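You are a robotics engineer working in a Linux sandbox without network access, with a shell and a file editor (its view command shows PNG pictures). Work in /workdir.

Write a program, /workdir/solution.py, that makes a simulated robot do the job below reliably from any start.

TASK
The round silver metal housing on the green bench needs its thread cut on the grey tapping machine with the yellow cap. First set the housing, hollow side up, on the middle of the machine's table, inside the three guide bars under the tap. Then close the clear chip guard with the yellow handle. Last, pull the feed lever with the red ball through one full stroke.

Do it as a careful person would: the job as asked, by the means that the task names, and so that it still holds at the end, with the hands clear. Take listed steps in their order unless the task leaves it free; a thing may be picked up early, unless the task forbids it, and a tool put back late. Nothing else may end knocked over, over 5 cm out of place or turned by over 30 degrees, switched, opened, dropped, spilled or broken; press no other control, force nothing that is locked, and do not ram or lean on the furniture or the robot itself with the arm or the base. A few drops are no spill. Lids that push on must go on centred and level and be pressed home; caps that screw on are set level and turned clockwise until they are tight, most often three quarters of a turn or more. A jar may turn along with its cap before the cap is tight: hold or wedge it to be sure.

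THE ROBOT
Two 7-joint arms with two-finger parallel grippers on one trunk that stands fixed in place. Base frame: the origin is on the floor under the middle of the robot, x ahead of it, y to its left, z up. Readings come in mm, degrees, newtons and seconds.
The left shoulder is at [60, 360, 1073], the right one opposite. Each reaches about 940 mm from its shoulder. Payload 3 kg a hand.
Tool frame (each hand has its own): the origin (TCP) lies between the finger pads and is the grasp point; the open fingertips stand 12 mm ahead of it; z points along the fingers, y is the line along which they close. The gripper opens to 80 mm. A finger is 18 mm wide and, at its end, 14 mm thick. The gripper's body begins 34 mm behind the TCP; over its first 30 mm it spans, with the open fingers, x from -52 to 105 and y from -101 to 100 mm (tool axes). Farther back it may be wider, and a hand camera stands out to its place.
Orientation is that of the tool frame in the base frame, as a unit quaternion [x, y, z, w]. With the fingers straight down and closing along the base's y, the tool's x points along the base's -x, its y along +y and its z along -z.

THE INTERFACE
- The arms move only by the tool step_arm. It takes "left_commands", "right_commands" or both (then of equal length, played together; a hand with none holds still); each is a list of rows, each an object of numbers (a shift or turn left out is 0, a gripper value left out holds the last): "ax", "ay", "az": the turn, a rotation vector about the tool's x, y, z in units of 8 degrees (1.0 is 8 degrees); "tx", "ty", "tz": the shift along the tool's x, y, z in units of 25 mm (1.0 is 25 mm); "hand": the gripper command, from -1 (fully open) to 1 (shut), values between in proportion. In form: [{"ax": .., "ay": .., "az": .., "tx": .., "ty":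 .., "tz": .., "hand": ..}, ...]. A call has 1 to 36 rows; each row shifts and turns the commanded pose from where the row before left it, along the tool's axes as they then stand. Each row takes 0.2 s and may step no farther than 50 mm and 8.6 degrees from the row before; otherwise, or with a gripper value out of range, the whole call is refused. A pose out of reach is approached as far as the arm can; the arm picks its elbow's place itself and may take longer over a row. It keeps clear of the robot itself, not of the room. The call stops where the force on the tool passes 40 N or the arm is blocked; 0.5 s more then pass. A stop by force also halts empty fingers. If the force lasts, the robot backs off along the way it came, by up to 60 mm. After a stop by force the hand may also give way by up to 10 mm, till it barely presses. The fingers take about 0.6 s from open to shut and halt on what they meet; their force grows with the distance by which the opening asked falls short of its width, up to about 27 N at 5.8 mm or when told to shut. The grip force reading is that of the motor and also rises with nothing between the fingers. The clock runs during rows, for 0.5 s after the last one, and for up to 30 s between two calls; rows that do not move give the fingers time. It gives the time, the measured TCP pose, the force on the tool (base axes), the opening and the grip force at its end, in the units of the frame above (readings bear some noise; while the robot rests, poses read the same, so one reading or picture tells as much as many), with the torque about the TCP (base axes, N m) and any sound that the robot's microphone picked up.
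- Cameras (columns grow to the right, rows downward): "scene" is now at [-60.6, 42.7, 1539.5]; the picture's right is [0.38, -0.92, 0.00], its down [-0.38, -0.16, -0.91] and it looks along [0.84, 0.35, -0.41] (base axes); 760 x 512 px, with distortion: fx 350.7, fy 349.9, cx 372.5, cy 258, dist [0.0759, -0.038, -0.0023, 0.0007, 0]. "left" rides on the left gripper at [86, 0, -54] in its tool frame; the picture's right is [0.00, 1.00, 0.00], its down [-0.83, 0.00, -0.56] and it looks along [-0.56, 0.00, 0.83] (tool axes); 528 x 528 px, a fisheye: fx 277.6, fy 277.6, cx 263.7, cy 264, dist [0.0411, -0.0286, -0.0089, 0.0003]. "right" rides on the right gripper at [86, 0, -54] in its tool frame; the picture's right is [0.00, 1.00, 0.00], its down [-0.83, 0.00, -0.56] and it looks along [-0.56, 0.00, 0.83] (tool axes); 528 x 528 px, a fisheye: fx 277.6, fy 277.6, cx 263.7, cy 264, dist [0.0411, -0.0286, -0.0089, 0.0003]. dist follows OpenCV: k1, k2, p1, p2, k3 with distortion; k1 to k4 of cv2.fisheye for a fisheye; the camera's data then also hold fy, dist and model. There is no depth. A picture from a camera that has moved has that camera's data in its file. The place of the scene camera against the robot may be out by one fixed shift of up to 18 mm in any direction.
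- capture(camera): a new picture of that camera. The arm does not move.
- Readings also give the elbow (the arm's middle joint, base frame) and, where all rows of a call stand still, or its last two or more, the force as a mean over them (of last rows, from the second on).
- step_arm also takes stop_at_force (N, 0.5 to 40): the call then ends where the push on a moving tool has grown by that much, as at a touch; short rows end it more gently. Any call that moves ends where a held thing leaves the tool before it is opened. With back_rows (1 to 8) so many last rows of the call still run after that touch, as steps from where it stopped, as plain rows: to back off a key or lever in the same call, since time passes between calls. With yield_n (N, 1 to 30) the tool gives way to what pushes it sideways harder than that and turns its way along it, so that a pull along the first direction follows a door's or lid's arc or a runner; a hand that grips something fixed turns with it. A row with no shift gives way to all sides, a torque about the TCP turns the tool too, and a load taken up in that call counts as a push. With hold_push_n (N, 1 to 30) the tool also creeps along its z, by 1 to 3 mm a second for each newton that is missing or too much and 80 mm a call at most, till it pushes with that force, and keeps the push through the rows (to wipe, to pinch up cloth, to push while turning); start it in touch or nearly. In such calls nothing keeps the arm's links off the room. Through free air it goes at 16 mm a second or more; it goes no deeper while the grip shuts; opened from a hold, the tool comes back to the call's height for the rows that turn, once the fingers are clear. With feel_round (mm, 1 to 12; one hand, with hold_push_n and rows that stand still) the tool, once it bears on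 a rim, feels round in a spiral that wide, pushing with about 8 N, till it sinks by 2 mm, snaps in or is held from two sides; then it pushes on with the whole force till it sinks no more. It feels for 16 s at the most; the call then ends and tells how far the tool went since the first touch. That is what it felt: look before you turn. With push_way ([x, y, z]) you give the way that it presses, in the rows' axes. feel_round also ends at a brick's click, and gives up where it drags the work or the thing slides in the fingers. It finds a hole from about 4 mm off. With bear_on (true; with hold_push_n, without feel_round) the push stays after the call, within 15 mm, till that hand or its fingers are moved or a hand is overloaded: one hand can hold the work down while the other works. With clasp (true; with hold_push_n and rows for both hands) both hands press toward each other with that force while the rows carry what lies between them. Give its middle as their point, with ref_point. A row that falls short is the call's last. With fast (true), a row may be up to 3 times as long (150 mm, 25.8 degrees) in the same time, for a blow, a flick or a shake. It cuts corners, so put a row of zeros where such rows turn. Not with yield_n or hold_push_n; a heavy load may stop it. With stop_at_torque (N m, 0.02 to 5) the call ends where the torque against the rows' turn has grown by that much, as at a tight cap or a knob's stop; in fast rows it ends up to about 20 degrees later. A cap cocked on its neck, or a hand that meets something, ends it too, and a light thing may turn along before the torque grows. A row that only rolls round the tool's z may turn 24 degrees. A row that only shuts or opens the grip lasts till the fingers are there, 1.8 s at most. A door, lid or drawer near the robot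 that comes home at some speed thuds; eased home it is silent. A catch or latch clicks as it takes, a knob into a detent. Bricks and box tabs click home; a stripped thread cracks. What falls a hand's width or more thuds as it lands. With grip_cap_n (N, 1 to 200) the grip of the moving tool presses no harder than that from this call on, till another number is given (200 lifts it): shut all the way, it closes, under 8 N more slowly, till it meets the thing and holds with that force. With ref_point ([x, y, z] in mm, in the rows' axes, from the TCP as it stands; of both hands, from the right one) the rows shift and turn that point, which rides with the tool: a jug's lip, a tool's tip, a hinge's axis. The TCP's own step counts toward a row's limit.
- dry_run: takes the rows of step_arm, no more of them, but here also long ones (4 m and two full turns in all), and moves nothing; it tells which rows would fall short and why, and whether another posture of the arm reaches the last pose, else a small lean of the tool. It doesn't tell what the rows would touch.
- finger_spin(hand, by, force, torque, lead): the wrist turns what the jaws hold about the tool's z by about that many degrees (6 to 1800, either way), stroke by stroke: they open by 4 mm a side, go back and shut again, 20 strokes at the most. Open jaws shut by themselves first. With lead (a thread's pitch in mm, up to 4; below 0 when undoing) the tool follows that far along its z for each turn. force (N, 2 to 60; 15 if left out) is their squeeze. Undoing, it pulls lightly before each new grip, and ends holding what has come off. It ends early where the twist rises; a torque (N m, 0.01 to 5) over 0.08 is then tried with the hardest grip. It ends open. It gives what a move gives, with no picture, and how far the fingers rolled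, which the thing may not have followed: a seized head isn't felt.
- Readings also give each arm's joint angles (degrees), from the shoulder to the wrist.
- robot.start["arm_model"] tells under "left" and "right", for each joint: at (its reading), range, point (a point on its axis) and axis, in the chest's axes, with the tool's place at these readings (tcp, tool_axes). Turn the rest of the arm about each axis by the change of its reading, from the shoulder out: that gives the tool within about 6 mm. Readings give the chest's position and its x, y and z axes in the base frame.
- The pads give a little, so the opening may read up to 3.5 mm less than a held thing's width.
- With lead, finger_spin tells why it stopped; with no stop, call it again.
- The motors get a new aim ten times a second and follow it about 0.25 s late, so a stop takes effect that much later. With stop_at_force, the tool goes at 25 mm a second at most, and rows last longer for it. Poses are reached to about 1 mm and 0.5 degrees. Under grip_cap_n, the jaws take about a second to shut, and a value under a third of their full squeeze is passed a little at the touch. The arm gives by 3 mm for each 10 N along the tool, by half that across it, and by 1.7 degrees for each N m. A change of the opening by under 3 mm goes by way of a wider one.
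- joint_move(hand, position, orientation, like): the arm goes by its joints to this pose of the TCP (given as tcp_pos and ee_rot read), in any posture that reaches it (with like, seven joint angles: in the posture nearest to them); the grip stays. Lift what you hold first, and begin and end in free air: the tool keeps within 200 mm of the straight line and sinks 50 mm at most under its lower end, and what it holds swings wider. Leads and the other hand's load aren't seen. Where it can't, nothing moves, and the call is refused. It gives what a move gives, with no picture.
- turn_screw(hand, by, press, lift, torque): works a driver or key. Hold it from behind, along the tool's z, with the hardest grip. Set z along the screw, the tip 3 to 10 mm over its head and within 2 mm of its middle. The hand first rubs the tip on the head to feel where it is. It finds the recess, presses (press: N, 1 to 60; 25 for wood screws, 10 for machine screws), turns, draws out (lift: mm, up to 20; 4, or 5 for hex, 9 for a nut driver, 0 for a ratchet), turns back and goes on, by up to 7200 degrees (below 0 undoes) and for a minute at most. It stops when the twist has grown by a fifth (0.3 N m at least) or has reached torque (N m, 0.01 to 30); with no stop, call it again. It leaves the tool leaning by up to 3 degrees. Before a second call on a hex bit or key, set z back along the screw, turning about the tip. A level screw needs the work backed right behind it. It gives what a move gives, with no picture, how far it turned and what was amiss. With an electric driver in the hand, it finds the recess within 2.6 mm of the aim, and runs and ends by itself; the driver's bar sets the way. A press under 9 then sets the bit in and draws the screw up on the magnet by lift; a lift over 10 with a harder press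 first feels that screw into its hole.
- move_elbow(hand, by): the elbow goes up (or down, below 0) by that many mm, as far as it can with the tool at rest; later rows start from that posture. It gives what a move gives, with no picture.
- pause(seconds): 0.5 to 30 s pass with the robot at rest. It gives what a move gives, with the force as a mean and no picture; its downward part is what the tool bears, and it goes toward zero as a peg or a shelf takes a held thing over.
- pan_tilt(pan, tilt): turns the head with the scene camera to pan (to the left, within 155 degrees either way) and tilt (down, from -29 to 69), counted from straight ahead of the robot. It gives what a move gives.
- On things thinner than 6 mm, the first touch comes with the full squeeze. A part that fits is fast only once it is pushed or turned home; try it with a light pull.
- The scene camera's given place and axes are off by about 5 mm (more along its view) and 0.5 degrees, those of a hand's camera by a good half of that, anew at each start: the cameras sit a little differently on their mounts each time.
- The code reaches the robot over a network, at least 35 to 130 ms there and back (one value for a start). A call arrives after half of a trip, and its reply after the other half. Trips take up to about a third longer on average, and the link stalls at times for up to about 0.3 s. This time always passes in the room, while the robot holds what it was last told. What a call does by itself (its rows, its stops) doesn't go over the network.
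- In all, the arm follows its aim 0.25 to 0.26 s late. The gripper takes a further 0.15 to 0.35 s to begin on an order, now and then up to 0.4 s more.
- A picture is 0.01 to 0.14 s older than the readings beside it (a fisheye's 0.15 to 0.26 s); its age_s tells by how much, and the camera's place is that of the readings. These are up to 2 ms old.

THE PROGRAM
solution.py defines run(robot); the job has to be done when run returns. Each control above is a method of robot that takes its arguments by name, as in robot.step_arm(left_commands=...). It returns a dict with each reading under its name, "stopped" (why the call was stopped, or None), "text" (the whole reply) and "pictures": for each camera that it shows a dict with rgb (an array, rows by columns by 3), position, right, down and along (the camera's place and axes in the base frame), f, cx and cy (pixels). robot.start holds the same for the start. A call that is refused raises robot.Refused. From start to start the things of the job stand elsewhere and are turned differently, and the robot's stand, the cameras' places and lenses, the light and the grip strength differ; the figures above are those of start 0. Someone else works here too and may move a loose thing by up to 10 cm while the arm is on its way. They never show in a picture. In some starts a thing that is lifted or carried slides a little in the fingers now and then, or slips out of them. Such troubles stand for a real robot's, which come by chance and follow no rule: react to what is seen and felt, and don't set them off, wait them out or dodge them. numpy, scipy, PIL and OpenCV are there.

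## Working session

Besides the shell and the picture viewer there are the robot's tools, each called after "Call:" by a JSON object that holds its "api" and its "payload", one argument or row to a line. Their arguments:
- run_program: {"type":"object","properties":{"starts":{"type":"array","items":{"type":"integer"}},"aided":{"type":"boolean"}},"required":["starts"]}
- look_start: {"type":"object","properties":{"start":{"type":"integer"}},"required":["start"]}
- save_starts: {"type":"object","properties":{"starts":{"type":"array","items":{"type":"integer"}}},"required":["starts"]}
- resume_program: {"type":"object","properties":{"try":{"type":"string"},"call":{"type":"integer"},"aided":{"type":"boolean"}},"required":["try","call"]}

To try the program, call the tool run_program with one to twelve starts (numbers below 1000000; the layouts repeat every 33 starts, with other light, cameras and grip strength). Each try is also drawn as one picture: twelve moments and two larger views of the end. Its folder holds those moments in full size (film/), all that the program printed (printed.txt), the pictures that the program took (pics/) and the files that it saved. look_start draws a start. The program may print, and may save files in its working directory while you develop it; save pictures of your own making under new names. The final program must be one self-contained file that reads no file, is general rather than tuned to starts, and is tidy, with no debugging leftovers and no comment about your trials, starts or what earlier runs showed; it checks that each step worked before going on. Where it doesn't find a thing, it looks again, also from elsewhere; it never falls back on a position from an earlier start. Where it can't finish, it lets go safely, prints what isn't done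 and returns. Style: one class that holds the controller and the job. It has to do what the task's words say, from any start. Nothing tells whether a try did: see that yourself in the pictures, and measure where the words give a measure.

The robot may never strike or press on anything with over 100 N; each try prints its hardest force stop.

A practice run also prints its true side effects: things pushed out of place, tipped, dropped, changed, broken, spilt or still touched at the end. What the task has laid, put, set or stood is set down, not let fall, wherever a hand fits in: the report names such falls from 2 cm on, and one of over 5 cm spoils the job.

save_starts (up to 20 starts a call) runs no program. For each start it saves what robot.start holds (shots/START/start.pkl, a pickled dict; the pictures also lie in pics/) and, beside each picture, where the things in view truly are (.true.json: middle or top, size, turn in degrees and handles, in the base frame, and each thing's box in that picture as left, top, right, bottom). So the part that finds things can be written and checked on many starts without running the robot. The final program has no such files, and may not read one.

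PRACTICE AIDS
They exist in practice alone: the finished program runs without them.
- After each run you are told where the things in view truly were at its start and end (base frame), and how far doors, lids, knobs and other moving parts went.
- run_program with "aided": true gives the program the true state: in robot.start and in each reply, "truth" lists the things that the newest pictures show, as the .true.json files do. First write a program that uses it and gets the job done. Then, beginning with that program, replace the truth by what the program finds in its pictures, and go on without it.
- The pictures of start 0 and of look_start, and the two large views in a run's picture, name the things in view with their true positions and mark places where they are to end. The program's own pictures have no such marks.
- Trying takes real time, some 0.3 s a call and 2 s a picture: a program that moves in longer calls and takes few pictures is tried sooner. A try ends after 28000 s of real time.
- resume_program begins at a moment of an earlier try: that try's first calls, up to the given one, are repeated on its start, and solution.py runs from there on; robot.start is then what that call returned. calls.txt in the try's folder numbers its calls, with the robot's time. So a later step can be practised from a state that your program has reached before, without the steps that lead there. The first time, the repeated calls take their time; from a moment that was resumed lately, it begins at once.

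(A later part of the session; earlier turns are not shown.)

```bash
cd /workdir && cat src/d_job.py
```

```text
    # ------------------------------------------------------------------ looking

    def look(self, what, point, distances, tilts):
        """Bring a hand's camera to look at a point, and give its picture.

        Distances and tilts are listed with the most wanted first.
        """
        point = np.array(point, float)

        def options(hand):
            for (i, distance), (j, tilt), turn in itertools.product(
                    enumerate(distances), enumerate(tilts), (0, -20, 20, -40, 40)):
                aimed = self.tool(point, self.bearing(hand, point) / 2 + turn, tilt)
                yield [aimed @ self.pose(-CAMERA - distance * CAMERA_AXIS)], \
                    3 * (i + j) + abs(turn) / 8

        self.begin(f"a view of {what}", options)
        return self.picture(self.hand)

    def survey(self):
        """Find the machine, the coils and roughly the housing with the head's camera."""
        self.withdraw()
        first = self.readings["head pan, tilt"]
        for pan, tilt in (first, (0, 32), (25, 32), (-25, 32), (55, 32), (-55, 32)):
            if (pan, tilt) != tuple(self.readings["head pan, tilt"]):
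                self.call("pan_tilt", pan=pan, tilt=tilt)
            picture = self.picture("scene")
            if self.machine is not None or self.read_machine(picture):
                self.read_coils(picture)
                if self.spot_housing(picture):
                    return
        raise Unfinished("the machine and the housing were not found")

    def find_table(self):
        """Fix the machine's frame from nearby."""
        for distances, tilts in (((350, 310, 400), (78, 70, 62, 54)),
                                 ((290, 330), (70, 80, 60, 50)), ((420, 380), (66, 58, 76))):
            picture = self.look("the table", (30, 0, 0), distances, tilts)
            if self.read_table(picture, 20):
                self.read_coils(picture)
                return
        raise Unfinished("the machine's table was not made out")

    def find_housing(self):
        """Fix the housing's pose from nearby, starting where it was last seen."""
        near = not self.parked and np.linalg.norm((self.here() - self.housing)[:3, 3]) < 130
        if near and self.read_housing(self.picture(self.hand)):
            return
        for distance in (210, 320, None, 260):
            if distance is None:
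                self.survey()
                continue
            place = self.housing[:3, 3]
            tilts = (34, 44, 24, 54, 64) if place[0] > 170 else (66, 74, 58, 50)
            picture = self.look("the housing", place, np.add(distance, (0, -40, 40)), tilts)
            self.read_coils(picture)
            if self.read_housing(picture):
                return
        raise Unfinished("the housing was lost from sight")

    # ------------------------------------------------------------------ the housing

    def floor_under(self, place):
        """The height of what lies under the housing's middle."""
        return 0.0 if self.offsets(np.asarray(place), [TABLE])[0][0] < 0 else BENCH

    @staticmethod
    def lean(pose):
        return np.degrees(np.arccos(min(pose[2, 2], 1.0)))

    def stands_on_table(self):
        place = self.housing[:3, 3]
        return self.floor_under(place) == 0 and abs(place[2] - HOUSING_HEIGHT) < 5 \
            and self.lean(self.housing) < 3.5

    def trails(self, start):
        """Ways for the housing's rim from a place to the table, each with a cost.

        A trail lifts it a little, goes round the coils to the table's front, rises, moves
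        over the table and comes down. Only where no low way is open does it pass over a coil.
        """
        low, high = BENCH + HOUSING_HEIGHT + LIFT, HOUSING_HEIGHT + LIFT - 2
        trails = []
        for (level, top, penalty), corner, gate in itertools.product(
                ((low, high, 0), (low + COIL_HEIGHT, low + COIL_HEIGHT, 25)),
                (None, (200, start[1]), (start[0], 60), (start[0], -60), (330, 0)),
                ((185, 0), (185, 35), (185, -35), (185, 80), (185, -80), (175, 130))):
            level = max(level, start[2] + LIFT)
            top = max(top, level)
            points = np.array([(*start[:2], level), (*(corner or start[:2]), level),
                               (*gate, level), (*gate, top), (70, 0, top)])
            path = np.linspace(points[:-1], points[1:], 12).reshape(-1, 3)
            beside = self.offsets(path, self.coil_blocks() + [TABLE])[0] - LUG_REACH
            tops = np.array([BENCH + COIL_HEIGHT] * len(self.coils) + [0])
            room = np.where(path[:, 2:] - HOUSING_HEIGHT > tops + 8, 99, beside)
            if (room >= np.minimum(room[0] - 1, 4)).all():
                length = np.linalg.norm(np.diff(points, axis=0), axis=1).sum()
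                trails.append((points, penalty + length / 40 + max(20 - room.min(), 0) / 2))
        return sorted(trails, key=lambda trail: trail[1])

    def carries(self, housing, grip, trail, headings):
        """Routes that take a held housing along a trail, with their costs.

        The grip is the tool's pose in the housing's frame.
        """
        now = self.heading(housing @ grip)
        own = self.heading(grip)
        for heading, x in itertools.product(headings, (60, 78)):
            places = [*trail[:-1], (x, 0, trail[-1][2]), (x, 0, HOUSING_HEIGHT)]
            turns = [now, now] + [heading] * 4
            route = [self.pose(place, "z", turn - own) @ grip for place, turn in zip(places, turns)]
            yield route + [self.backed(route[-1], 50)], (x - 60) / 6 + abs(heading - now) / 30

    def transfers(self, hand):
        """Routes that grasp the housing's wall between two lugs and set it on the table."""
        place = self.housing[:3, 3]
        bearing = self.bearing(hand, place)
        for trail, cost in self.trails(place)[:1]:
            for side, tilt, turn in itertools.product((1, -1), (36, 28, 41), range(-70, 71, 14)):
                heading = bearing + turn
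                from_lug = abs((heading + 90 * side - self.lugs + 60) % 120 - 60)
                if from_lug < 30:
                    continue
                grip = self.tool((0, side * WALL_RADIUS, -GRIP_DEPTH), 0, tilt)
                turned = self.housing @ self.pose(axis="z", angle=heading)
                grasp = turned @ grip
                headings = self.bearing(hand, np.zeros(3)) + np.arange(-45, 46, 22.5)
                for route, more in self.carries(turned, grip, trail, headings):
                    yield [self.backed(grasp, 60), grasp] + route, \
                        cost + more + abs(tilt - 34) / 2 + max(42 - from_lug, 0) / 2

    def grasp_housing(self):
        """Grip the housing's wall; tell whether it is in the fingers."""
        hover, grasp = self.begin("the housing", self.transfers, WALL_OPENING,
                                  handled="housing")[:2]
        for distance in (30, 0):
            planned = self.housing[:3, 3]
            seen = self.read_rim(self.picture(self.hand), self.housing, 12)
            if seen is None or np.linalg.norm(seen[:3, 3] - planned) > 12:
                self.move(hover)
                return False
            self.housing = seen
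            grasp = self.pose(seen[:3, 3] - planned) @ grasp
            if not (self.move(self.backed(grasp, distance + 6), pace=5, touch=5)
                    and self.move(self.backed(grasp, distance), pace=1.5, touch=5)):
                if np.linalg.norm(self.here()[:3, 3] - grasp[:3, 3]) > 6:
                    self.move(hover)
                    return False
        if 2 < self.set_fingers(0) < 12:
            self.grip = np.linalg.inv(self.housing) @ self.here()
            return True
        self.release()
        return False

    def follow_hold(self):
        """See how the housing hangs in the fingers; give how far it has shifted in them."""
        expected = self.here() @ np.linalg.inv(self.grip)
        seen = self.read_rim(self.picture(self.hand), expected, 24, loose=True)
        if seen is None or self.reading("grip_width") < 1.5:
            self.housing = expected
            return np.inf
        self.housing = seen
        self.grip = np.linalg.inv(seen) @ self.here()
        return np.linalg.norm(seen[:3, 3] - expected[:3, 3])

    def holds_well(self):
        """Look whether the housing still hangs firmly and nearly level in the fingers."""
        return self.follow_hold() < np.inf and self.grip[2, 3] < 7 - GRIP_DEPTH \
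            and self.lean(self.housing) < 12

    def carry_housing(self):
        """Take the gripped housing to the table; put it down early where it slides."""
        start = self.housing[:3, 3]
        lifted = self.move(self.pose((0, 0, LIFT)) @ self.here(), pace=5)
        if lifted and self.lean(self.housing) > 6:
            level = self.pose((*start[:2], HOUSING_HEIGHT + LIFT))
            lifted = self.move(self.pose(level[:3, 3] - start) @ self.housing @ self.grip,
                               level @ self.grip, pace=5, touch=8)
        if self.holds_well() and lifted:
            self.travel(self.housing[:3, 3] - (0, 0, LIFT))
        self.set_down()

    def travel(self, start):
        """Carry the lifted housing until it hangs over the table, or as far as that is safe."""
        headings = self.bearing(self.hand, np.zeros(3)) + np.arange(-60, 61, 10)
        options = [(route, cost + more) for trail, cost in self.trails(start)[:3]
                   for route, more in self.carries(self.housing, self.grip, trail, headings)]
        if not options:
            return
        routes, costs = zip(*options)
        postures = np.tile(self.reading("joint angles"), (len(routes), 1))
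        margins = self.rehearse(self.hand, postures, routes, handled="housing")[0]
        best = np.argmax(np.where(margins > 1, margins - costs, -np.inf))
        if margins[best] <= 1:
            return
        *before, gate, raised, over, _, _ = routes[best]
        grip = self.grip
        if self.move(*before, gate, raised, pace=15, touch=10) and self.holds_well():
            change = np.linalg.inv(grip) @ self.grip
            if self.move(raised @ change, over @ change, pace=15, touch=6):
                self.follow_hold()
            elif self.reading("grip_width") > 1.5:
                self.move(raised @ change, pace=10, touch=10)
                self.follow_hold()

    def set_down(self):
        """Lower the housing, if it is still held, until it stands; then let it go."""
        if self.reading("grip_width") > 1.5:
            place = (self.here() @ np.linalg.inv(self.grip))[:3, 3]
            drop = place[2] - HOUSING_HEIGHT - self.floor_under(place)
            start = self.here()
            if drop < 7 or self.move(self.pose((0, 0, 7 - drop)) @ start, pace=4, touch=4):
                self.move(self.pose((0, 0, -drop - 12)) @ start, pace=1, touch=4)
        self.housing = self.here() @ np.linalg.inv(self.grip)
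        self.release()

    def release(self):
        """Open the fingers and draw them out of the housing."""
        if self.reading("grip_width") > 1.5:
            self.set_fingers(WALL_OPENING)
        self.grip = None
        self.move(self.backed(self.here(), 50), pace=8, touch=8)

    def pushes(self, hand):
        """Routes on which two fingertips slide the housing in between the guide bars."""
        x, y, _ = self.housing[:3, 3]
        for heading, tilt in itertools.product((0, -10, 10, -20, 20), (56, 50, 62, 68)):
            behind = self.pose(axis="z", angle=heading)[:3, 0]
            start, end = (self.tool(np.add((*place, PUSH_HEIGHT), behind * reach), heading, tilt)
                          for place, reach in (((x, y), PUSH_REACH + 16), ((0, 0), PUSH_REACH)))
            above = self.pose(behind * 20 + (0, 0, 45))
            yield [above @ start, start, end, above @ end], abs(heading) / 3 + abs(tilt - 56) / 3

    def centre_housing(self):
        """Slide the housing to the table's middle, looking after each short push."""
        _, start, end, _ = self.begin("the housing on the table", self.pushes, PUSH_OPENING,
                                      handled="housing")
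        moving = self.move(start, pace=8, touch=5)
        for _ in range(10):
            picture = self.picture(self.hand)
            self.read_table(picture, 3)
            seen = self.read_rim(picture, self.housing, 24)
            if seen is None:
                break
            self.housing = seen
            way = -seen[:3, 3] * (1, 1, 0)
            if not moving or way[0] > -1.2:
                break
            way *= min(max(0.6, 6 / -way[0]), 1)
            way[1] = np.clip(way[1] * 1.3, way[0] / 2, -way[0] / 2)
            goal = self.pose(way) @ np.linalg.inv(self.machine) @ self.aims[self.hand]
            goal[0, 3] = max(goal[0, 3], end[0, 3] - 9)
            moving = self.move(goal, pace=3, touch=10)
            self.housing = self.pose(way / 2) @ seen
        back = self.pose((20, 0, 0)) @ self.here()
        self.move(back, self.pose((20, 0, 35)) @ back, pace=10)

    def load_housing(self):
        for _ in range(ATTEMPTS):
            self.find_housing()
            x, y, _ = self.housing[:3, 3]
            if self.stands_on_table() and np.hypot(x, y) < CENTRED:
                return
            if self.stands_on_table() and abs(y) < min(x, 12 + x / 8):
                self.centre_housing()
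            elif self.grasp_housing():
                self.carry_housing()
        raise Unfinished("the housing did not come to stand on the table's middle")

    # ------------------------------------------------------------------ guard and lever

    def swings(self):
        """The guard's angles on its way down, and how the shut fingers stand to its handle.

        While the guard is high the fingers' flat bears on the handle, later their tips.
        """
        flat, tips, corner = (15, 0, 0), (0, 0, -18), (24, 0, -30)
        high = np.linspace(self.guard, min(self.guard, 60), 5)
        low = np.linspace(high[-1], 8, 6)
        steps = [(high[0], (36, 0, 0))] + [(angle, flat) for angle in high] \
            + [(high[-1], (24, 0, 0)), (high[-1], corner)] if self.guard > 65 else []
        return steps + [(low[0], (0, 0, -36))] + [(angle, tips) for angle in low] \
            + [(0, tips), (0, (0, 0, -70))]

    def shut_guard(self):
        for _ in range(3):
            steps = self.swings()

            def options(_):
                for heading, tilt in itertools.product((0, -15, 15, -30, 30), (50, 44, 57, 64)):
                    yield [self.tool(self.handle_at(angle), heading, tilt) @ self.pose(offset)
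                           for angle, offset in steps], abs(heading) / 4 + abs(tilt - 50) / 3

            *swing, shut, away = self.begin("the guard", options, 0, handled="guard",
                                            guards=[angle for angle, _ in steps])
            if self.move(*swing, pace=6, touch=15):
                self.move(self.pose((-8, 0, 0)) @ shut, pace=0.8, touch=4)
                self.guard = 0.0
            else:
                away = self.backed(self.here(), 60)
            self.move(away, pace=10)
            self.guard = self.read_guard(self.picture(self.hand))
            if self.guard < 4:
                self.guard = 0.0
                return
        raise Unfinished("the guard did not shut")

    def strokes(self, _):
        """Routes on which the gripped ball goes through the lever's stroke."""
        angles = np.linspace(0, STROKE, 21)
        for heading, top, bottom, short in itertools.product(
                (0, -8, 8, -16, 16), range(35, 100, 10), range(35, 90, 13), (0, 5)):
            arc = [self.backed(self.tool(self.ball_at(angle), heading, tilt), short)
                   for angle, tilt in zip(angles, np.linspace(top, bottom, len(angles)))]
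            yield [self.backed(arc[0], 55)] + arc, \
                abs(heading) / 2 + short + abs(top - 65) / 10 + abs(bottom - 55) / 10

    def pull_lever(self):
        for _ in range(3):
            before, *arc = self.begin("the lever", self.strokes, 70, handled="lever")
            stroked = False
            if self.move(arc[0], pace=5, touch=6) \
                    and abs(self.set_fingers(0) - 2 * BALL_RADIUS) < 6:
                stroked = self.stroke(arc)
            self.set_fingers(70)
            self.move(self.backed(self.here(), 55), pace=10)
            if stroked:
                return
        raise Unfinished("the lever did not go through its stroke")

    def stroke(self, arc):
        """Pull the gripped ball down to the lever's stop and lead it back."""
        done = self.move(*arc[:-1], pace=6)
        if done:
            shift = self.ball_at(STROKE + 3) - self.ball_at(STROKE)
            self.move(arc[-1], self.pose(shift) @ arc[-1], pace=1, touch=8)
        here = self.here()[:3, 3]
        nearest = int(np.argmin([np.linalg.norm(pose[:3, 3] - here) for pose in arc]))
        held = self.reading("grip_width") > BALL_RADIUS
        if held:
            self.move(*arc[nearest::-1], pace=12)
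        return done and held and np.linalg.norm(arc[-1][:3, 3] - here) < 12

    # ------------------------------------------------------------------ the whole job

    def find_things(self):
        for hand in HANDS:
            self.swing(hand, PARKED_POSTURE)
        self.survey()
        self.hand = min(HANDS, key=lambda hand: np.linalg.norm(
            self.shoulder(hand) - self.housing[:3, 3] / 4))
        self.find_table()

    def let_go(self):
        """Put down what is held and take the hand away, as far as that can be done."""
        try:
            if self.grip is not None:
                self.set_down()
            self.withdraw()
        except (Unfinished, self.robot.Refused) as trouble:
            print(f"The hand stays where it is: {trouble}.")

    def run(self):
        steps = [(self.find_things, "finding the machine and the housing"),
                 (self.load_housing, "setting the housing on the table"),
                 (self.shut_guard, "closing the guard"),
                 (self.pull_lever, "pulling the lever")]
        try:
            while steps:
                steps[0][0]()
                steps.pop(0)
            print("The housing is on the table, the guard is shut and the lever was pulled.")
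        except (Unfinished, self.robot.Refused) as trouble:
            print(f"Not done: {', '.join(name for _, name in steps)} ({trouble}).")
        self.let_go()


def run(robot):
    TappingJob(robot).run()
```

```bash
cd /workdir && cat dev/wrap.py dev/build.py dev/data.py dev/cam.py dev/x_stroke.py dev/panel.py dev/t_hand.py
```

```text
import pickle, sys, time
TRUE = 0
DUMP = 1
STOP = None
np.set_printoptions(precision=1, suppress=True, linewidth=170)


class Dev(TappingJob):
    def __init__(s, robot):
        s.log = open('log.txt', 'w', buffering=1); s.truth = {}; s.n = 0; s.calls = 0; s.F = None
        s.note(robot.start); super().__init__(robot)
    def p(s, *a): print('%3d' % s.calls, *a, file=s.log)
    def note(s, r):
        for t in r.get('truth') or []: s.truth[t['name']] = t
        t = s.truth.get('tapping machine table')
        if t: s.F = s.pose(t['top'], 'z', t['yaw'])
    def H(s):
        t = s.truth.get('bare bearing housing')
        if not t or s.F is None: return None
        return s.carried(np.linalg.inv(s.F), t['centre']) + (0, 0, 20), (t['yaw'] - s.truth['tapping machine table']['yaw'] + 91) % 120, t['tilt']
    def Hs(s):
        h = s.H(); return '' if h is None else 'trueH %s lug %.0f tilt %s' % h
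    def call(s, control, **a):
        s.calls += 1
        try: r = super().call(control, **a)
        except s.robot.Refused as e: s.p('REFUSED', control, str(e)[:300]); raise
        s.note(r)
        if r.get('stopped'): s.p('  STOP', r['stopped'][:60], s.machine is not None and s.hand and (s.here()[:3, 3], s.machine[:3, :3].T @ s.reading('ft_force')))
        for l in r.get('text', '').split('\n'):
            if 'heard' in l: s.p('  ', l)
        if control == 'joint_move': s.p('swing', a['hand'], np.array(r[a['hand'] + '_joint angles']) - a['like'], r['time_s'])
        return r
    def picture(s, camera):
        pic = super().picture(camera); s.n += 1
        if DUMP:
            d = {k: v for k, v in s.readings.items() if k not in ('pictures', 'arm_model', 'truth')}
            pickle.dump(dict(pic=dict(pic, rgb=cv2.imencode('.png', pic['rgb'])[1]), truth=s.truth, readings=d, who=sys._getframe(1).f_code.co_name, camera=camera, machine=s.machine, housing=s.housing, grip=s.grip), open('p%02d.pkl' % s.n, 'wb'))
        return pic
    def begin(s, what, *a, **k):
        s.pl = []; r = super().begin(what, *a, **k)
        s.p('BEGIN', what, s.hand, ' '.join(s.pl), 'hd %.0f>%.0f tilt %.0f' % (s.heading(r[0]), s.heading(r[-1]), np.degrees(np.arccos(-r[0][2, 2]))), 'q', s.reading('joint angles').round(), 'dq %.0f' % np.abs(s.reading('joint angles') - s.pred[s.hand]).max(), 't', s.readings['time_s'])
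        return r
    pred = {}
    def plan(s, hand, routes, costs, **k):
        r = super().plan(hand, routes, costs, **k)
        s.pl.append(hand[0] + ('X' if r[0] is None else '%.0f/%.0f' % (r[0] + costs[r[1]], costs[r[1]])))
        if r[0] is not None: s.pred[hand] = s.rehearse(hand, r[3][None], r[2][None])[1][0]
        return r
    def move(s, *p, **k):
        ok = super().move(*p, **k)
        if not ok and k.get('touch') is None: s.p('  move failed', s.here()[:3, 3], 'goal', p[-1][:3, 3], s.reading('joint angles'))
        return ok
    def set_fingers(s, o):
        w = super().set_fingers(o)
        if o == 0: s.p('  shut', w, 'at', s.here()[:3, 3], s.Hs())
        return w
    def read_machine(s, pic):
        ok = super().read_machine(pic); s.p('machine', ok, s.err()); return ok
    def err(s):
        if s.F is None or s.machine is None: return ''
        E = np.linalg.inv(s.F) @ s.machine; return 'err %s %.1f' % (E[:2, 3], np.degrees(E[1, 0]))
    def read_table(s, pic, sp):
        ok = super().read_table(pic, sp); s.p('  p%02d table' % (s.n), ok, np.round(s.debug, 2), s.err())
        if TRUE and s.F is not None: s.machine = s.F.copy(); return True
        return ok
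    def herr(s, pose):
        if pose is None: return 'None ' + s.Hs()
        h = s.H()
        return '%s lean %.1f' % (pose[:3, 3], s.lean(pose)) + ('' if h is None else ' err %s tilt %s' % (s.carried(np.linalg.inv(s.F) @ s.machine, pose[:3, 3]) - h[0], h[2]))
    def read_housing(s, pic):
        ok = super().read_housing(pic); h = s.H()
        s.p('  p%02d housing' % s.n, s.debug, s.herr(s.housing if ok else None), 'lugs', s.lugs, h and round(h[1]), 'coils', np.array(s.coils).tolist())
        if TRUE: s.housing = s.pose(h[0]); s.lugs = h[1]; return True
        return ok
    def read_rim(s, pic, guess, *a, **k):
        r = super().read_rim(pic, guess, *a, **k); s.p('  p%02d rim' % s.n, np.round(s.debug, 2), s.herr(r), 'tcp', s.here()[:3, 3], 'w', s.reading('grip_width'))
        if TRUE: r = guess.copy(); r[:3, 3] = s.H()[0]
        return r
    def read_guard(s, pic):
        a = super().read_guard(pic); t = s.truth.get('tapping machine chip guard', {}).get('now'); s.p('  p%02d guard' % s.n, a, t, 'max %.2f' % s.debug.max())
        return t if TRUE else a
    def release(s):
        s.p('  release at', s.here()[:3, 3], s.Hs()); super().release()
    def run(s):
        try: super().run()
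        except Exception:
            import traceback; s.p(traceback.format_exc())
        s.p('END', s.Hs(), {k[16:]: v['now'] for k, v in s.truth.items() if 'now' in v}, 't', s.readings['time_s'], 'cpu %.0f' % time.process_time())


def run(robot):
    Dev(robot).run()
import sys,glob
src=''.join(open(f).read() for f in sorted(glob.glob('/workdir/src/[a-z]_*.py')))
open('/workdir/dev/sol.py','w').write(src)
mode=sys.argv[1] if len(sys.argv)>1 else None
if mode=='final': open('/workdir/solution.py','w').write(src)
elif mode: open('/workdir/solution.py','w').write(src+'\n\n'+open('/workdir/dev/wrap.py').read()+'\n'+''.join(a+'\n' for a in sys.argv[2:]))
import pickle, json, glob, numpy as np, os
def start(i):
    s=pickle.load(open(f'/workdir/shots/{i}/start.pkl','rb'));T={}
    for f in glob.glob(f'/workdir/shots/{i}/pics/*.true.json'):
        for t in json.load(open(f))['things']: T[t['name']]=t
    t=T['tapping machine table'];a=np.radians(t['yaw'])
    M=np.array([[np.cos(a),-np.sin(a),0],[np.sin(a),np.cos(a),0],[0,0,1]])
    return s,np.array(t['top']),M,T
import cv2
def shot(f):
    d=pickle.load(open(f,'rb'));d['pic']=dict(d['pic'],rgb=cv2.imdecode(d['pic']['rgb'],1))
    t=d['truth'].get('tapping machine table')
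    if t:
        a=np.radians(t['yaw']);F=np.eye(4);F[:2,:2]=[[np.cos(a),-np.sin(a)],[np.sin(a),np.cos(a)]];F[:3,3]=t['top'];d['F']=F
        h=d['truth'].get('bare bearing housing')
        if h: d['H']=F[:3,:3].T@(np.array(h['centre'])-F[:3,3])+[0,0,20];d['lug']=(h['yaw']-t['yaw']+91)%120;d['tilt']=h['tilt']
    return d
import numpy as np, cv2, pickle
from PIL import Image, ImageDraw
def project(pic,P):
    P=np.asarray(P,float);d=P-pic['position']
    x,y,z=d@pic['right'],d@pic['down'],d@pic['along'];k=pic['dist']
    if pic['model']=='fisheye':
        r=np.hypot(x,y)+1e-9;t=np.arctan2(r,z);t2=t*t
        s=t*(1+t2*(k[0]+t2*(k[1]+t2*(k[2]+t2*k[3]))))/r
        u,v=x*s,y*s;ok=t<1.15
    else:
        zz=np.maximum(z,1e-6);a,b=x/zz,y/zz;r2=a*a+b*b;g=1+r2*(k[0]+r2*(k[1]+r2*k[4]))
        u=a*g+2*k[2]*a*b+k[3]*(r2+2*a*a);v=b*g+k[2]*(r2+2*b*b)+2*k[3]*a*b;ok=(z>0)&(r2<2.2)
    return np.where(ok,u*pic['f']+pic['cx'],-1e4),np.where(ok,v*pic['fy']+pic['cy'],-1e4)
def ray(pic,u,v):
    K=np.array([[pic['f'],0,pic['cx']],[0,pic['fy'],pic['cy']],[0,0,1]]);p=np.array([[[u,v]]],float)
    q=(cv2.fisheye.undistortPoints(p,K,np.array(pic['dist'])) if pic['model']=='fisheye' else cv2.undistortPoints(p,K,np.array(pic['dist'])))[0,0]
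    d=q[0]*pic['right']+q[1]*pic['down']+pic['along'];return d/np.linalg.norm(d)
def ortho(pic,o,ex,ey,xr,yr,s,grid=0):
    xs=np.arange(xr[0],xr[1],1/s);ys=np.arange(yr[1],yr[0],-1/s)
    P=np.asarray(o,float)+xs[None,:,None]*np.asarray(ex,float)+ys[:,None,None]*np.asarray(ey,float)
    u,v=project(pic,P);im=cv2.remap(pic['rgb'],u.astype('f4'),v.astype('f4'),cv2.INTER_CUBIC)
    im=Image.fromarray(im)
    if grid:
        d=ImageDraw.Draw(im)
        for x in range(-2000,2000,grid):
            for y in range(-2000,2000,grid):
                if xr[0]<=x<=xr[1] and yr[0]<=y<=yr[1]:
                    a,b=(x-xr[0])*s,(yr[1]-y)*s;d.rectangle((a-1,b-1,a,b),fill='cyan' if x and y else 'red')
            if xr[0]<=x<=xr[1]: d.text(((x-xr[0])*s-5,0),str(x),fill='yellow')
            if yr[0]<=x<=yr[1]: d.text((0,(yr[1]-x)*s-5),str(x),fill='yellow')
    return im
def sheet(ims,n,name):
    w=max(i.size[0] for i in ims);h=max(i.size[1] for i in ims)
    M=Image.new('RGB',(w*n,h*((len(ims)+n-1)//n)))
    for i,im in enumerate(ims):M.paste(im,((i%n)*w,(i//n)*h))
    M.save('/workdir/pics/'+name+'.png')
def run(robot):
    s = Dev(robot); s.hand = 'left'; s.parked = False; s.machine = s.pose((875, 150, 835), 'z', 180); s.guard = 0
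    start = s.here(); at = lambda a: s.pose(s.ball_at(a) - s.ball_at(89.4)) @ start
    def st(tag):
        s.picture('scene'); T = {k[16:]: v['now'] for k, v in s.truth.items() if 'now' in v and 'tapp' in k and 'power' not in k and 'guard' not in k}
        s.p('p%02d' % s.n, tag, s.readings['time_s'], s.here()[:3, 3], s.machine[:3, :3].T @ s.reading('ft_force'), T)
    for k in range(1, 9):
        s.move(at(89.4 + 0.2 * k), pace=0.5); st(k)
        if s.reading('ft_force')[2] > 31: break
    s.move(at(88), pace=1); st('relax')
    for k in range(5):
        s.call('pause', seconds=2); st('wait')
    s.move(*[at(a) for a in range(85, -1, -5)], pace=10)
    s.set_fingers(70); s.move(s.backed(s.here(), 55)); s.withdraw(); st('off')
    for k in range(2):
        s.call('pause', seconds=12); st('wait')
from cam import *
from data import *
import glob,sys
ims=[]
for f in sorted(glob.glob('../runs/%s/p*.pkl'%sys.argv[1])):
    d=shot(f);F=np.diag([-1.,-1,1,1]);F[:3,3]=(875,150,835)
    im=ortho(d['pic'],F[:3,3]+30*F[:3,0],F[:3,1],[0,0,1],(-270,-50),(280,350),1);ImageDraw.Draw(im).text((2,56),f[-7:-4],fill='yellow');ims.append(im)
sheet(ims,6,'panel')
import numpy as np, sol, time, sys, pickle, glob
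from data import start
np.set_printoptions(precision=1,suppress=True,linewidth=150)
class R: pass
s,o,M,T=start(4);r=R();r.start=s
F=np.eye(4);F[:3,:3]=M;F[:3,3]=o
rng=np.random.default_rng(1)
for f in sorted(glob.glob('../runs/00[348]*/*.pkl')):
    d=pickle.load(open(f,'rb'))
    for cam,pic in d['pictures'].items():
        if cam=='scene':continue
        pic=dict(pic);j=sol.TappingJob(r);j.machine=F
        cp=M.T@(pic['position']-o);out='%s %s cam %s '%(f[8:11],f.split('/')[-1][:-4],cp.round())
        u,v=j.project(pic,j.carried(F,[(80,90,0),(80,-90,0),(-70,0,0)]))
        if (u>0).all():
            j.machine=F@j.pose((*rng.uniform(-25,25,2),0),'z',rng.uniform(-2,2));j.read_table(pic,20);E=np.linalg.inv(F)@j.machine
            out+='T %s %.1f sc %.2f '%(E[:2,3],np.degrees(E[1,0]),j.debug);j.machine=F
        H=[t for t in d['truth'] if 'housing' in t['name']]
        if H and H[0]['tilt']<30:
            h=M.T@(np.array(H[0]['centre'])-o)+[0,0,20]
            if np.linalg.norm(h-cp)<330:
                j.housing=j.pose(h+[*rng.uniform(-60,60,2),0]);t=time.time();ok=j.read_housing(pic);t=time.time()-t
                out+='H %s %s lug %s %s %.1fs'%(h.round(),j.housing[:3,3]-h if ok else None,ok and round((j.lugs-(H[0]['yaw']-180+91)+60)%120-60),j.debug,t)
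                p=j.read_rim(pic,j.pose(h+rng.uniform(-10,10,3)),12,True)
                out+=' loose %s %s (%s) %.2f'%((p[:3,3]-h,round(j.lean(p),1),H[0]['tilt'],j.debug) if p is not None else (None,0,0,j.debug))
        if len(out)>40:print(out)
```

```bash
cd /workdir && cat dev/fake.py; ls runs/009_start1 runs/009_start1/pics | head -80; cat runs/009_start1/log.txt | head -120
```

```text
import numpy as np, sol, time, sys, pickle
from scipy.spatial.transform import Rotation as Rot
from data import start
np.set_printoptions(precision=0,suppress=True,linewidth=170)
COILS=pickle.load(open('/workdir/dev/coils.pkl','rb'))
class Fake:
    class Refused(Exception): pass
    def __init__(s,i,H=None,lug=None):
        s.start,o,M,T=start(i);s.F=np.eye(4);s.F[:3,:3]=M;s.F[:3,3]=o
        h=T['bare bearing housing'];s.H=np.eye(4);s.H[:3,3]=M.T@(np.array(h['centre'])-o)+[0,0,20]
        if H is not None:s.H[:2,3]=H
        s.lug=(h['yaw']-T['tapping machine table']['yaw']+91)%120 if lug is None else lug
        s.coils=[c-[4,0] for c in COILS[i]];s.q={h:np.array(s.start[h+'_joint angles']) for h in sol.HANDS};s.w={h:80. for h in sol.HANDS};s.hold=None;s.t=0;s.n=0;s.cmd={};s.pics=0;s.qs=[]
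    def T(s,h): return s.j.arm(h,s.q[h][None])[0][0]
    def out(s,stop=None):
        d={'stopped':stop};s.n+=1
        for h in sol.HANDS:
            T=s.T(h);d.update({h+'_tcp_pos':T[:3,3].tolist(),h+'_ee_rot':Rot.from_matrix(T[:3,:3]).as_quat().tolist(),h+'_joint angles':s.q[h].tolist(),h+'_grip_width':s.w[h],h+'_ft_force':[0,0,0]})
        return d
    def ik(s,h,G,n):
        lo,hi=np.array(s.start['arm_model'][h]['range']).T
        for _ in range(n):
            t,p,a=s.j.arm(h,s.q[h][None]);s.q[h]=np.clip(s.q[h]+s.j.joint_step(t,p,a,G[None])[0],lo,hi)
    def joint_move(s,hand,position,orientation,like):
        G=np.eye(4);G[:3,3]=position;G[:3,:3]=Rot.from_quat(orientation).as_matrix();s.q[hand]=np.array(like);s.ik(hand,G,20);s.cmd[hand]=G;s.t+=4;return s.out()
    def pause(s,seconds): s.t+=seconds;return s.out()
    def pan_tilt(s,pan,tilt): return s.out()
    def capture(s,camera): s.pics+=1;return {'pictures':{camera:{}}}
    def step_arm(s,stop_at_force=None,**k):
        (key,rows),=k.items();h=key.split('_')[0];assert len(rows)<=36
        for r in rows:
            D=np.eye(4);D[:3,3]=[25*r.get(a,0) for a in('tx','ty','tz')];rv=np.array([8*r.get(a,0) for a in('ax','ay','az')]);D[:3,:3]=Rot.from_rotvec(rv,degrees=True).as_matrix()
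            assert np.linalg.norm(D[:3,3])<=50 and np.linalg.norm(rv)<=8.6
            s.cmd[h]=s.cmd[h]@D;s.ik(h,s.cmd[h],3);s.qs.append(s.q[h]);s.t+=max(.2,np.linalg.norm(D[:3,3])/25 if stop_at_force else 0);T=np.linalg.inv(s.F)@s.T(h)
            if 'hand' in r:
                w=40*(1-r['hand']);s.hold=None
                if w<1:
                    if np.linalg.norm(T[:3,3]-s.H[:3,3])<56: w=5;s.hold=np.linalg.inv(T)@s.H
                    elif np.linalg.norm(T[:3,3]-s.j.ball_at(0))<10: w=35
                s.w[h]=w
            if s.hold is not None:
                H=T@s.hold;s.H=s.j.pose(H[:3,3])
                fl=s.j.floor_under(H[:3,3])+40
                if H[2,3]<fl-.5: s.H[2,3]=fl;s.cmd[h]=s.F@T;return s.out('touch')
            elif abs(s.w[h]-sol.PUSH_OPENING)<1 and T[2,3]<35 and s.H[2,3]>30:
                d=s.H[:2,3]-T[:2,3]
                if np.linalg.norm(d)<60:
                    z=T[:2,2]/np.linalg.norm(T[:2,2]);s.H[:2,3]=T[:2,3]+60*z
        if np.linalg.norm(s.T(h)[:3,3]-s.cmd[h][:3,3])>5: s.cmd[h]=s.T(h)
        s.t+=.5;return s.out()
class Job(sol.TappingJob):
    def read_machine(s,p): s.machine=s.robot.F;return True
    def read_table(s,p,sp): return True
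    def read_coils(s,p): s.coils=s.robot.coils
    def spot_housing(s,p): s.housing=s.robot.H.copy();return True
    def read_housing(s,p): s.housing=s.robot.H.copy();s.lugs=s.robot.lug;return True
    def read_rim(s,p,g,*a,**k):
        g=g.copy();g[:3,3]=s.robot.H[:3,3];return g
    def read_guard(s,p): return 0.
    def plan(s,hand,routes,costs,**k):
        t=time.process_time();r=super().plan(hand,routes,costs,**k);V>1 and r[0] is None and r[2] is not None and s.why(hand,r[3],list(r[2])+list(routes[r[1]]),handled=k.get('handled'));s.pl.append(hand[0]+('X' if r[0] is None else '%.0f/%.0f'%(r[0]+costs[r[1]],costs[r[1]])));return r
    def begin(s,what,*a,**k):
        s.pl=[]
        try: r=super().begin(what,*a,**k)
        finally: s.log.append(what.replace('the ','').replace('a view of ','@').replace('housing on table','push').replace('housing','H')+' '+' '.join(s.pl))
        if V: print(what,s.hand,s.pl,r[-1][:3,3],'hd %.0f %.0f tilt %.0f'%(s.heading(r[0]),s.heading(r[-1]),np.degrees(np.arccos(-r[0][2,2]))),s.reading('joint angles'))
        return r
    def move(s,*p,**k):
        ok=super().move(*p,**k)
        if V and not ok: print('  move failed',s.readings['stopped'],s.here()[:3,3],'goal',p[-1][:3,3],s.reading('joint angles'))
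        return ok
    def why(s,hand,q,route,**k):
        rec=[];c=s.clearance
        def cl(h,tool,points,axes,g,hd):
            v=c(h,tool,points,axes,g,hd);rec.append((s.carried(np.linalg.inv(s.machine),tool[0,:3,3]),v[0],last[0]));return v
        arm=s.arm;last=[None]
        def ar(h,q): last[0]=q[0];return arm(h,q)
        s.clearance=cl;s.arm=ar;m=s.rehearse(hand,q[None],[route],**k)[0];del s.clearance,s.arm
        print('  margin',m)
        for r in rec[::max(len(rec)//12,1)]+[min(rec,key=lambda r:r[1])]: print('   ',r[0],'%.0f'%r[1],r[2])
V=0
def trial(i,**k):
    r=Fake(i,**k);j=Job(r);r.j=j;j.log=[];j.pl=[];t=time.process_time()
    import io,contextlib;b=io.StringIO()
    if V: j.run()
    else:
        with contextlib.redirect_stdout(b): j.run()
    return '%d %s %s%s'%(i,b.getvalue().replace('The housing is on the table, the guard is shut and the lever was pulled.','OK').strip(),np.min(r.qs,0)[[1,3,5,6]],np.max(r.qs,0)[[1,3]]),j.log
if __name__=='__main__':
    V={'q':0,'v':1,'w':2}[sys.argv[1]]
    import os;exec(os.environ.get('SET',''))
    for i in map(int,sys.argv[2:]):
        a,b=trial(i);print(a,'' if V else ' | '.join(b),flush=True)
runs/009_start1:
calls.txt
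film
film.png
log.txt
p01.pkl
p02.pkl
p03.pkl
p04.pkl
p05.pkl
p06.pkl
p07.pkl
p08.pkl
p09.pkl
p10.pkl
p11.pkl
p12.pkl
p13.pkl
p14.pkl
p15.pkl
p16.pkl
p17.pkl
p18.pkl
p19.pkl
p20.pkl
p21.pkl
p22.pkl
p23.pkl
pics
printed.txt
solution.py

runs/009_start1/pics:
000_left.json
000_left.png
000_right.json
000_right.png
000_scene.json
000_scene.png
006_scene.json
006_scene.png
011_left.json
011_left.png
015_left.json
015_left.png
020_left.json
020_left.png
025_left.json
025_left.png
033_left.json
033_left.png
037_left.json
037_left.png
041_left.json
041_left.png
050_left.json
050_left.png
057_left.json
057_left.png
061_left.json
061_left.png
065_left.json
065_left.png
068_left.json
068_left.png
072_left.json
072_left.png
076_left.json
076_left.png
088_left.json
088_left.png
109_scene.json
109_scene.png
111_left.json
111_left.png
125_scene.json
125_scene.png
127_left.json
127_left.png
132_scene.json
  1 swing left [ 3.4  1.8  0.1 -0.3 -1.4  1.6  2.8] 5.1
  2 swing right [-36.8 -14.8   7.8   3.   14.5 -12.2 -23.3] 10.8
  4   p01 table True 1.17 err [-10.9   7.5] 0.3
  4 machine True err [0. 0.] 0.0
  5 swing left [-0.2 -0.3  0.1  0.1  0.3 -0.1 -0. ] 17.3
  6 BEGIN a view of the table left l28/2 hd 13>13 tilt 78 q [ -37.   42.   74.  131. -138.   81.  -52.] dq 1 t 20.5
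  8   p02 table True 1.1 err [-3.2 -3.4] -0.1
  9 BEGIN a view of the housing left l30/0 hd -17>-17 tilt 34 q [ -34.   57.   81.  120. -100.   54. -102.] dq 1 t 26.0
 11   p03 housing [1.01, 1.01, 1.01] [257.7 167.9   5. ] lean 0.0 err [-0.3 -3.1  0. ] tilt 0 lugs 105.0 106 coils [[180.0, -268.0], [48.0, -268.0]]
 13 BEGIN the housing left l9/14 hd -34>-14 tilt 41 q [ -32.   63.   71.  122. -122.   41. -102.] dq 0 t 35.0
 15   p04 rim 0.66 [255.3 165.4   5. ] lean 0.0 err [-2.7 -5.6  0. ] tilt 0 tcp [318.8 188.6  45.3] w 24.1
 19   p05 rim 0.62 [255.5 164.3   5. ] lean 0.0 err [-2.5 -6.7  0. ] tilt 0 tcp [301.5 200.7  23.4] w 24.1
 22   shut 3.6 at [284.9 212.5   2.1] trueH [251. 178.   5.] lug 94 tilt 0
 25   p06 rim 0.53 [248.4 175.   -4.5] lean 5.1 err [ -2.6  -3.  -24.5] tilt 1 tcp [284.  212.1  17.5] w 3.6
 28   p07 rim 0.62 [185.1  82.6  52.2] lean 12.7 err [ 0.1  2.6 -1.8] tilt 1 tcp [204.7 123.6  51.1] w 3.6
 31   p08 rim 0.51 [76.  -2.8 25.2] lean 4.2 err [ -0.   -2.8 -27.8] tilt 1 tcp [96.1 43.9 50.9] w 3.6
 33   STOP stopped in row 12 (left hand): the force on the tool changed (array([94.3, 43.8, 37.3]), array([ 0.1,  0.2, -2.3]))
 34   release at [94.2 43.8 37.3] trueH [75. -0. 40.] lug 114 tilt 0
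 38   p09 housing [0.64, 0.64, 0.64] [74.  -6.3 40. ] lean 0.0 err [-1.  -6.3  0. ] tilt 0 lugs 114.0 114 coils [[180.0, -268.0], [48.0, -268.0]]
 40 BEGIN the housing on the table left l21/0 hd -0>-0 tilt 56 q [ -46.   60.   70.  119. -138.   52.  -75.] dq 2 t 85.0
 43   p10 table True 0.61 err [-3.9 -6.9] -0.1
 43   p10 rim 0.62 [70.6 -3.1 40. ] lean 0.0 err [-4.4 -3.1  0. ] tilt 0 tcp [153.3   0.2  27. ] w 43.3
 46   p11 table True 0.61 err [-2.5 -5.9] -0.3
 46   p11 rim 0.54 [50.2 -0.2 40. ] lean 0.0 err [ 3.2 -2.2  0. ] tilt 0 tcp [108.3   1.2  28.1] w 43.9
 49   p12 table True 0.66 err [-1.4 -6. ] 0.4
 49   p12 rim 0.55 [23.4 -2.6 40. ] lean 0.0 err [ 2.4 -1.6  0. ] tilt 0 tcp [81.6 -1.7 28.2] w 43.9
 52   p13 table True 0.54 err [-1.7 -6.2] -0.3
 52   p13 rim 0.55 [ 4.5 -2.6 40. ] lean 0.0 err [-2.5 -2.6  0. ] tilt 0 tcp [68.  -0.5 28.3] w 43.9
 55   p14 table False 0.4 err [0. 0.] 0.0
 55   p14 rim 0.55 [ 3.2 -2.3 40. ] lean 0.0 err [ 2.2 -2.3  0. ] tilt 0 tcp [62.  -0.8 27.6] w 43.9
 58   p15 housing [0.58, 0.58, 0.31, 1.14] [-173.5  134.4   46.8] lean 23.5 err [-174.5  134.4    6.8] tilt 0 lugs 60.0 115 coils [[180.0, -268.0], [48.0, -268.0]]
 60   shut 0.4 at [120.   -0.6 303.6] trueH [ 1.  0. 40.] lug 115 tilt 0
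 60 BEGIN the guard left l8/0 hd -0>-0 tilt 50 q [ -48.   40.   79.  104.  -91.   43. -108.] dq 3 t 124.6
 63   STOP stopped in row 21 (left hand): the force on the tool changed (array([107.3,  -1.2, 157.8]), array([1.4, 0.2, 1.7]))
 67   p16 guard 0.0 -0.0 max 0.90
 69 BEGIN the lever left l27/2 hd -0>-0 tilt 75 q [ -30.   38.   76.   81. -106.   45. -104.] dq 1 t 154.2
 71   shut 35.6 at [ 22.   69.9 484. ] trueH [ 1.  0. 40.] lug 115 tilt 0
 73 lever 0 True [ 22.   69.9 484. ] [-0.3  0.3  0.1] 35.6 -0.0
 75 lever 10 True [ 56.4  70.  471.2] [-2.2 -3.2  2.5] 35.6 9.9
 77 lever 20 True [ 87.5  70.2 453.2] [-0.3 -3.5  4.1] 35.4 19.7
 79 lever 30 True [115.1  69.9 430.6] [ 1.2 -2.6  4.1] 35.4 29.3
 81 lever 40 True [138.2  70.  403.9] [ 1.1 -3.2  4.1] 35.4 38.8
 83 lever 50 True [156.8  69.9 373.6] [ 4.8 -1.1  6.1] 35.4 48.5
 89 lever 60 True [170.2  70.  340.2] [ 7.9 -7.7  5.5] 35.4 58.2
 91 lever 70 True [177.9  70.  305. ] [13.5 -6.9  5.4] 35.4 68.0
 93 lever 80 True [178.5  69.9 266.2] [22.9 -9.6  2.9] 35.9 78.5
 95 lever 90 True [172.3  70.  228.2] [ 31.8 -10.7  -0.3] 35.7 88.9
 96   STOP stopped in row 2 (left hand): the force on the tool passed i (array([171.6,  70. , 225.7]), array([ 2.8, -3.2,  5.3]))
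 97   move failed [171.6  70.  225.8] goal [155.8  70.  198.3] [ -38.    35.8   72.2  114.3 -118.6   45.9  -74.2]
 98 lever 100 False [171.6  70.  225.8] [ 0.1 -2.5  4.5] 35.7 89.6
103   STOP stopped in row 5 (left hand): the force on the tool changed  (array([171.6,  70. , 225.8]), array([ 2.4, -5.4,  4.4]))
105 lever 101 False [171.6  70.  225.8] [ 5.4 -5.4  2.2] 35.7 89.5
108   STOP stopped in row 3 (left hand): the force on the tool passed i (array([171.5,  70. , 225.5]), array([ 3.4, -5.4,  8.6]))
109   move failed [171.5  70.  225.5] goal [ 23.1  70.  483. ] [ -37.5   35.2   71.5  114.2 -118.5   45.5  -73.9]
113 back [171.5  70.  225.5] [ 3.9 -3.8  6.8] 89.6
117 swing left [-6.  -2.5  0.4  0.9  2.3 -2.8 -4.2] 218.6
117 END trueH [ 1.  0. 40.] lug 115 tilt 0 {'chip guard': -0.0, 'feed lever': -0.0, ' power switch': 0.0, 'power switch': 90.0, 'quill': 0.0, 'tap': 126322.8, ' door': 0.0} t 218.6 cpu 29
```

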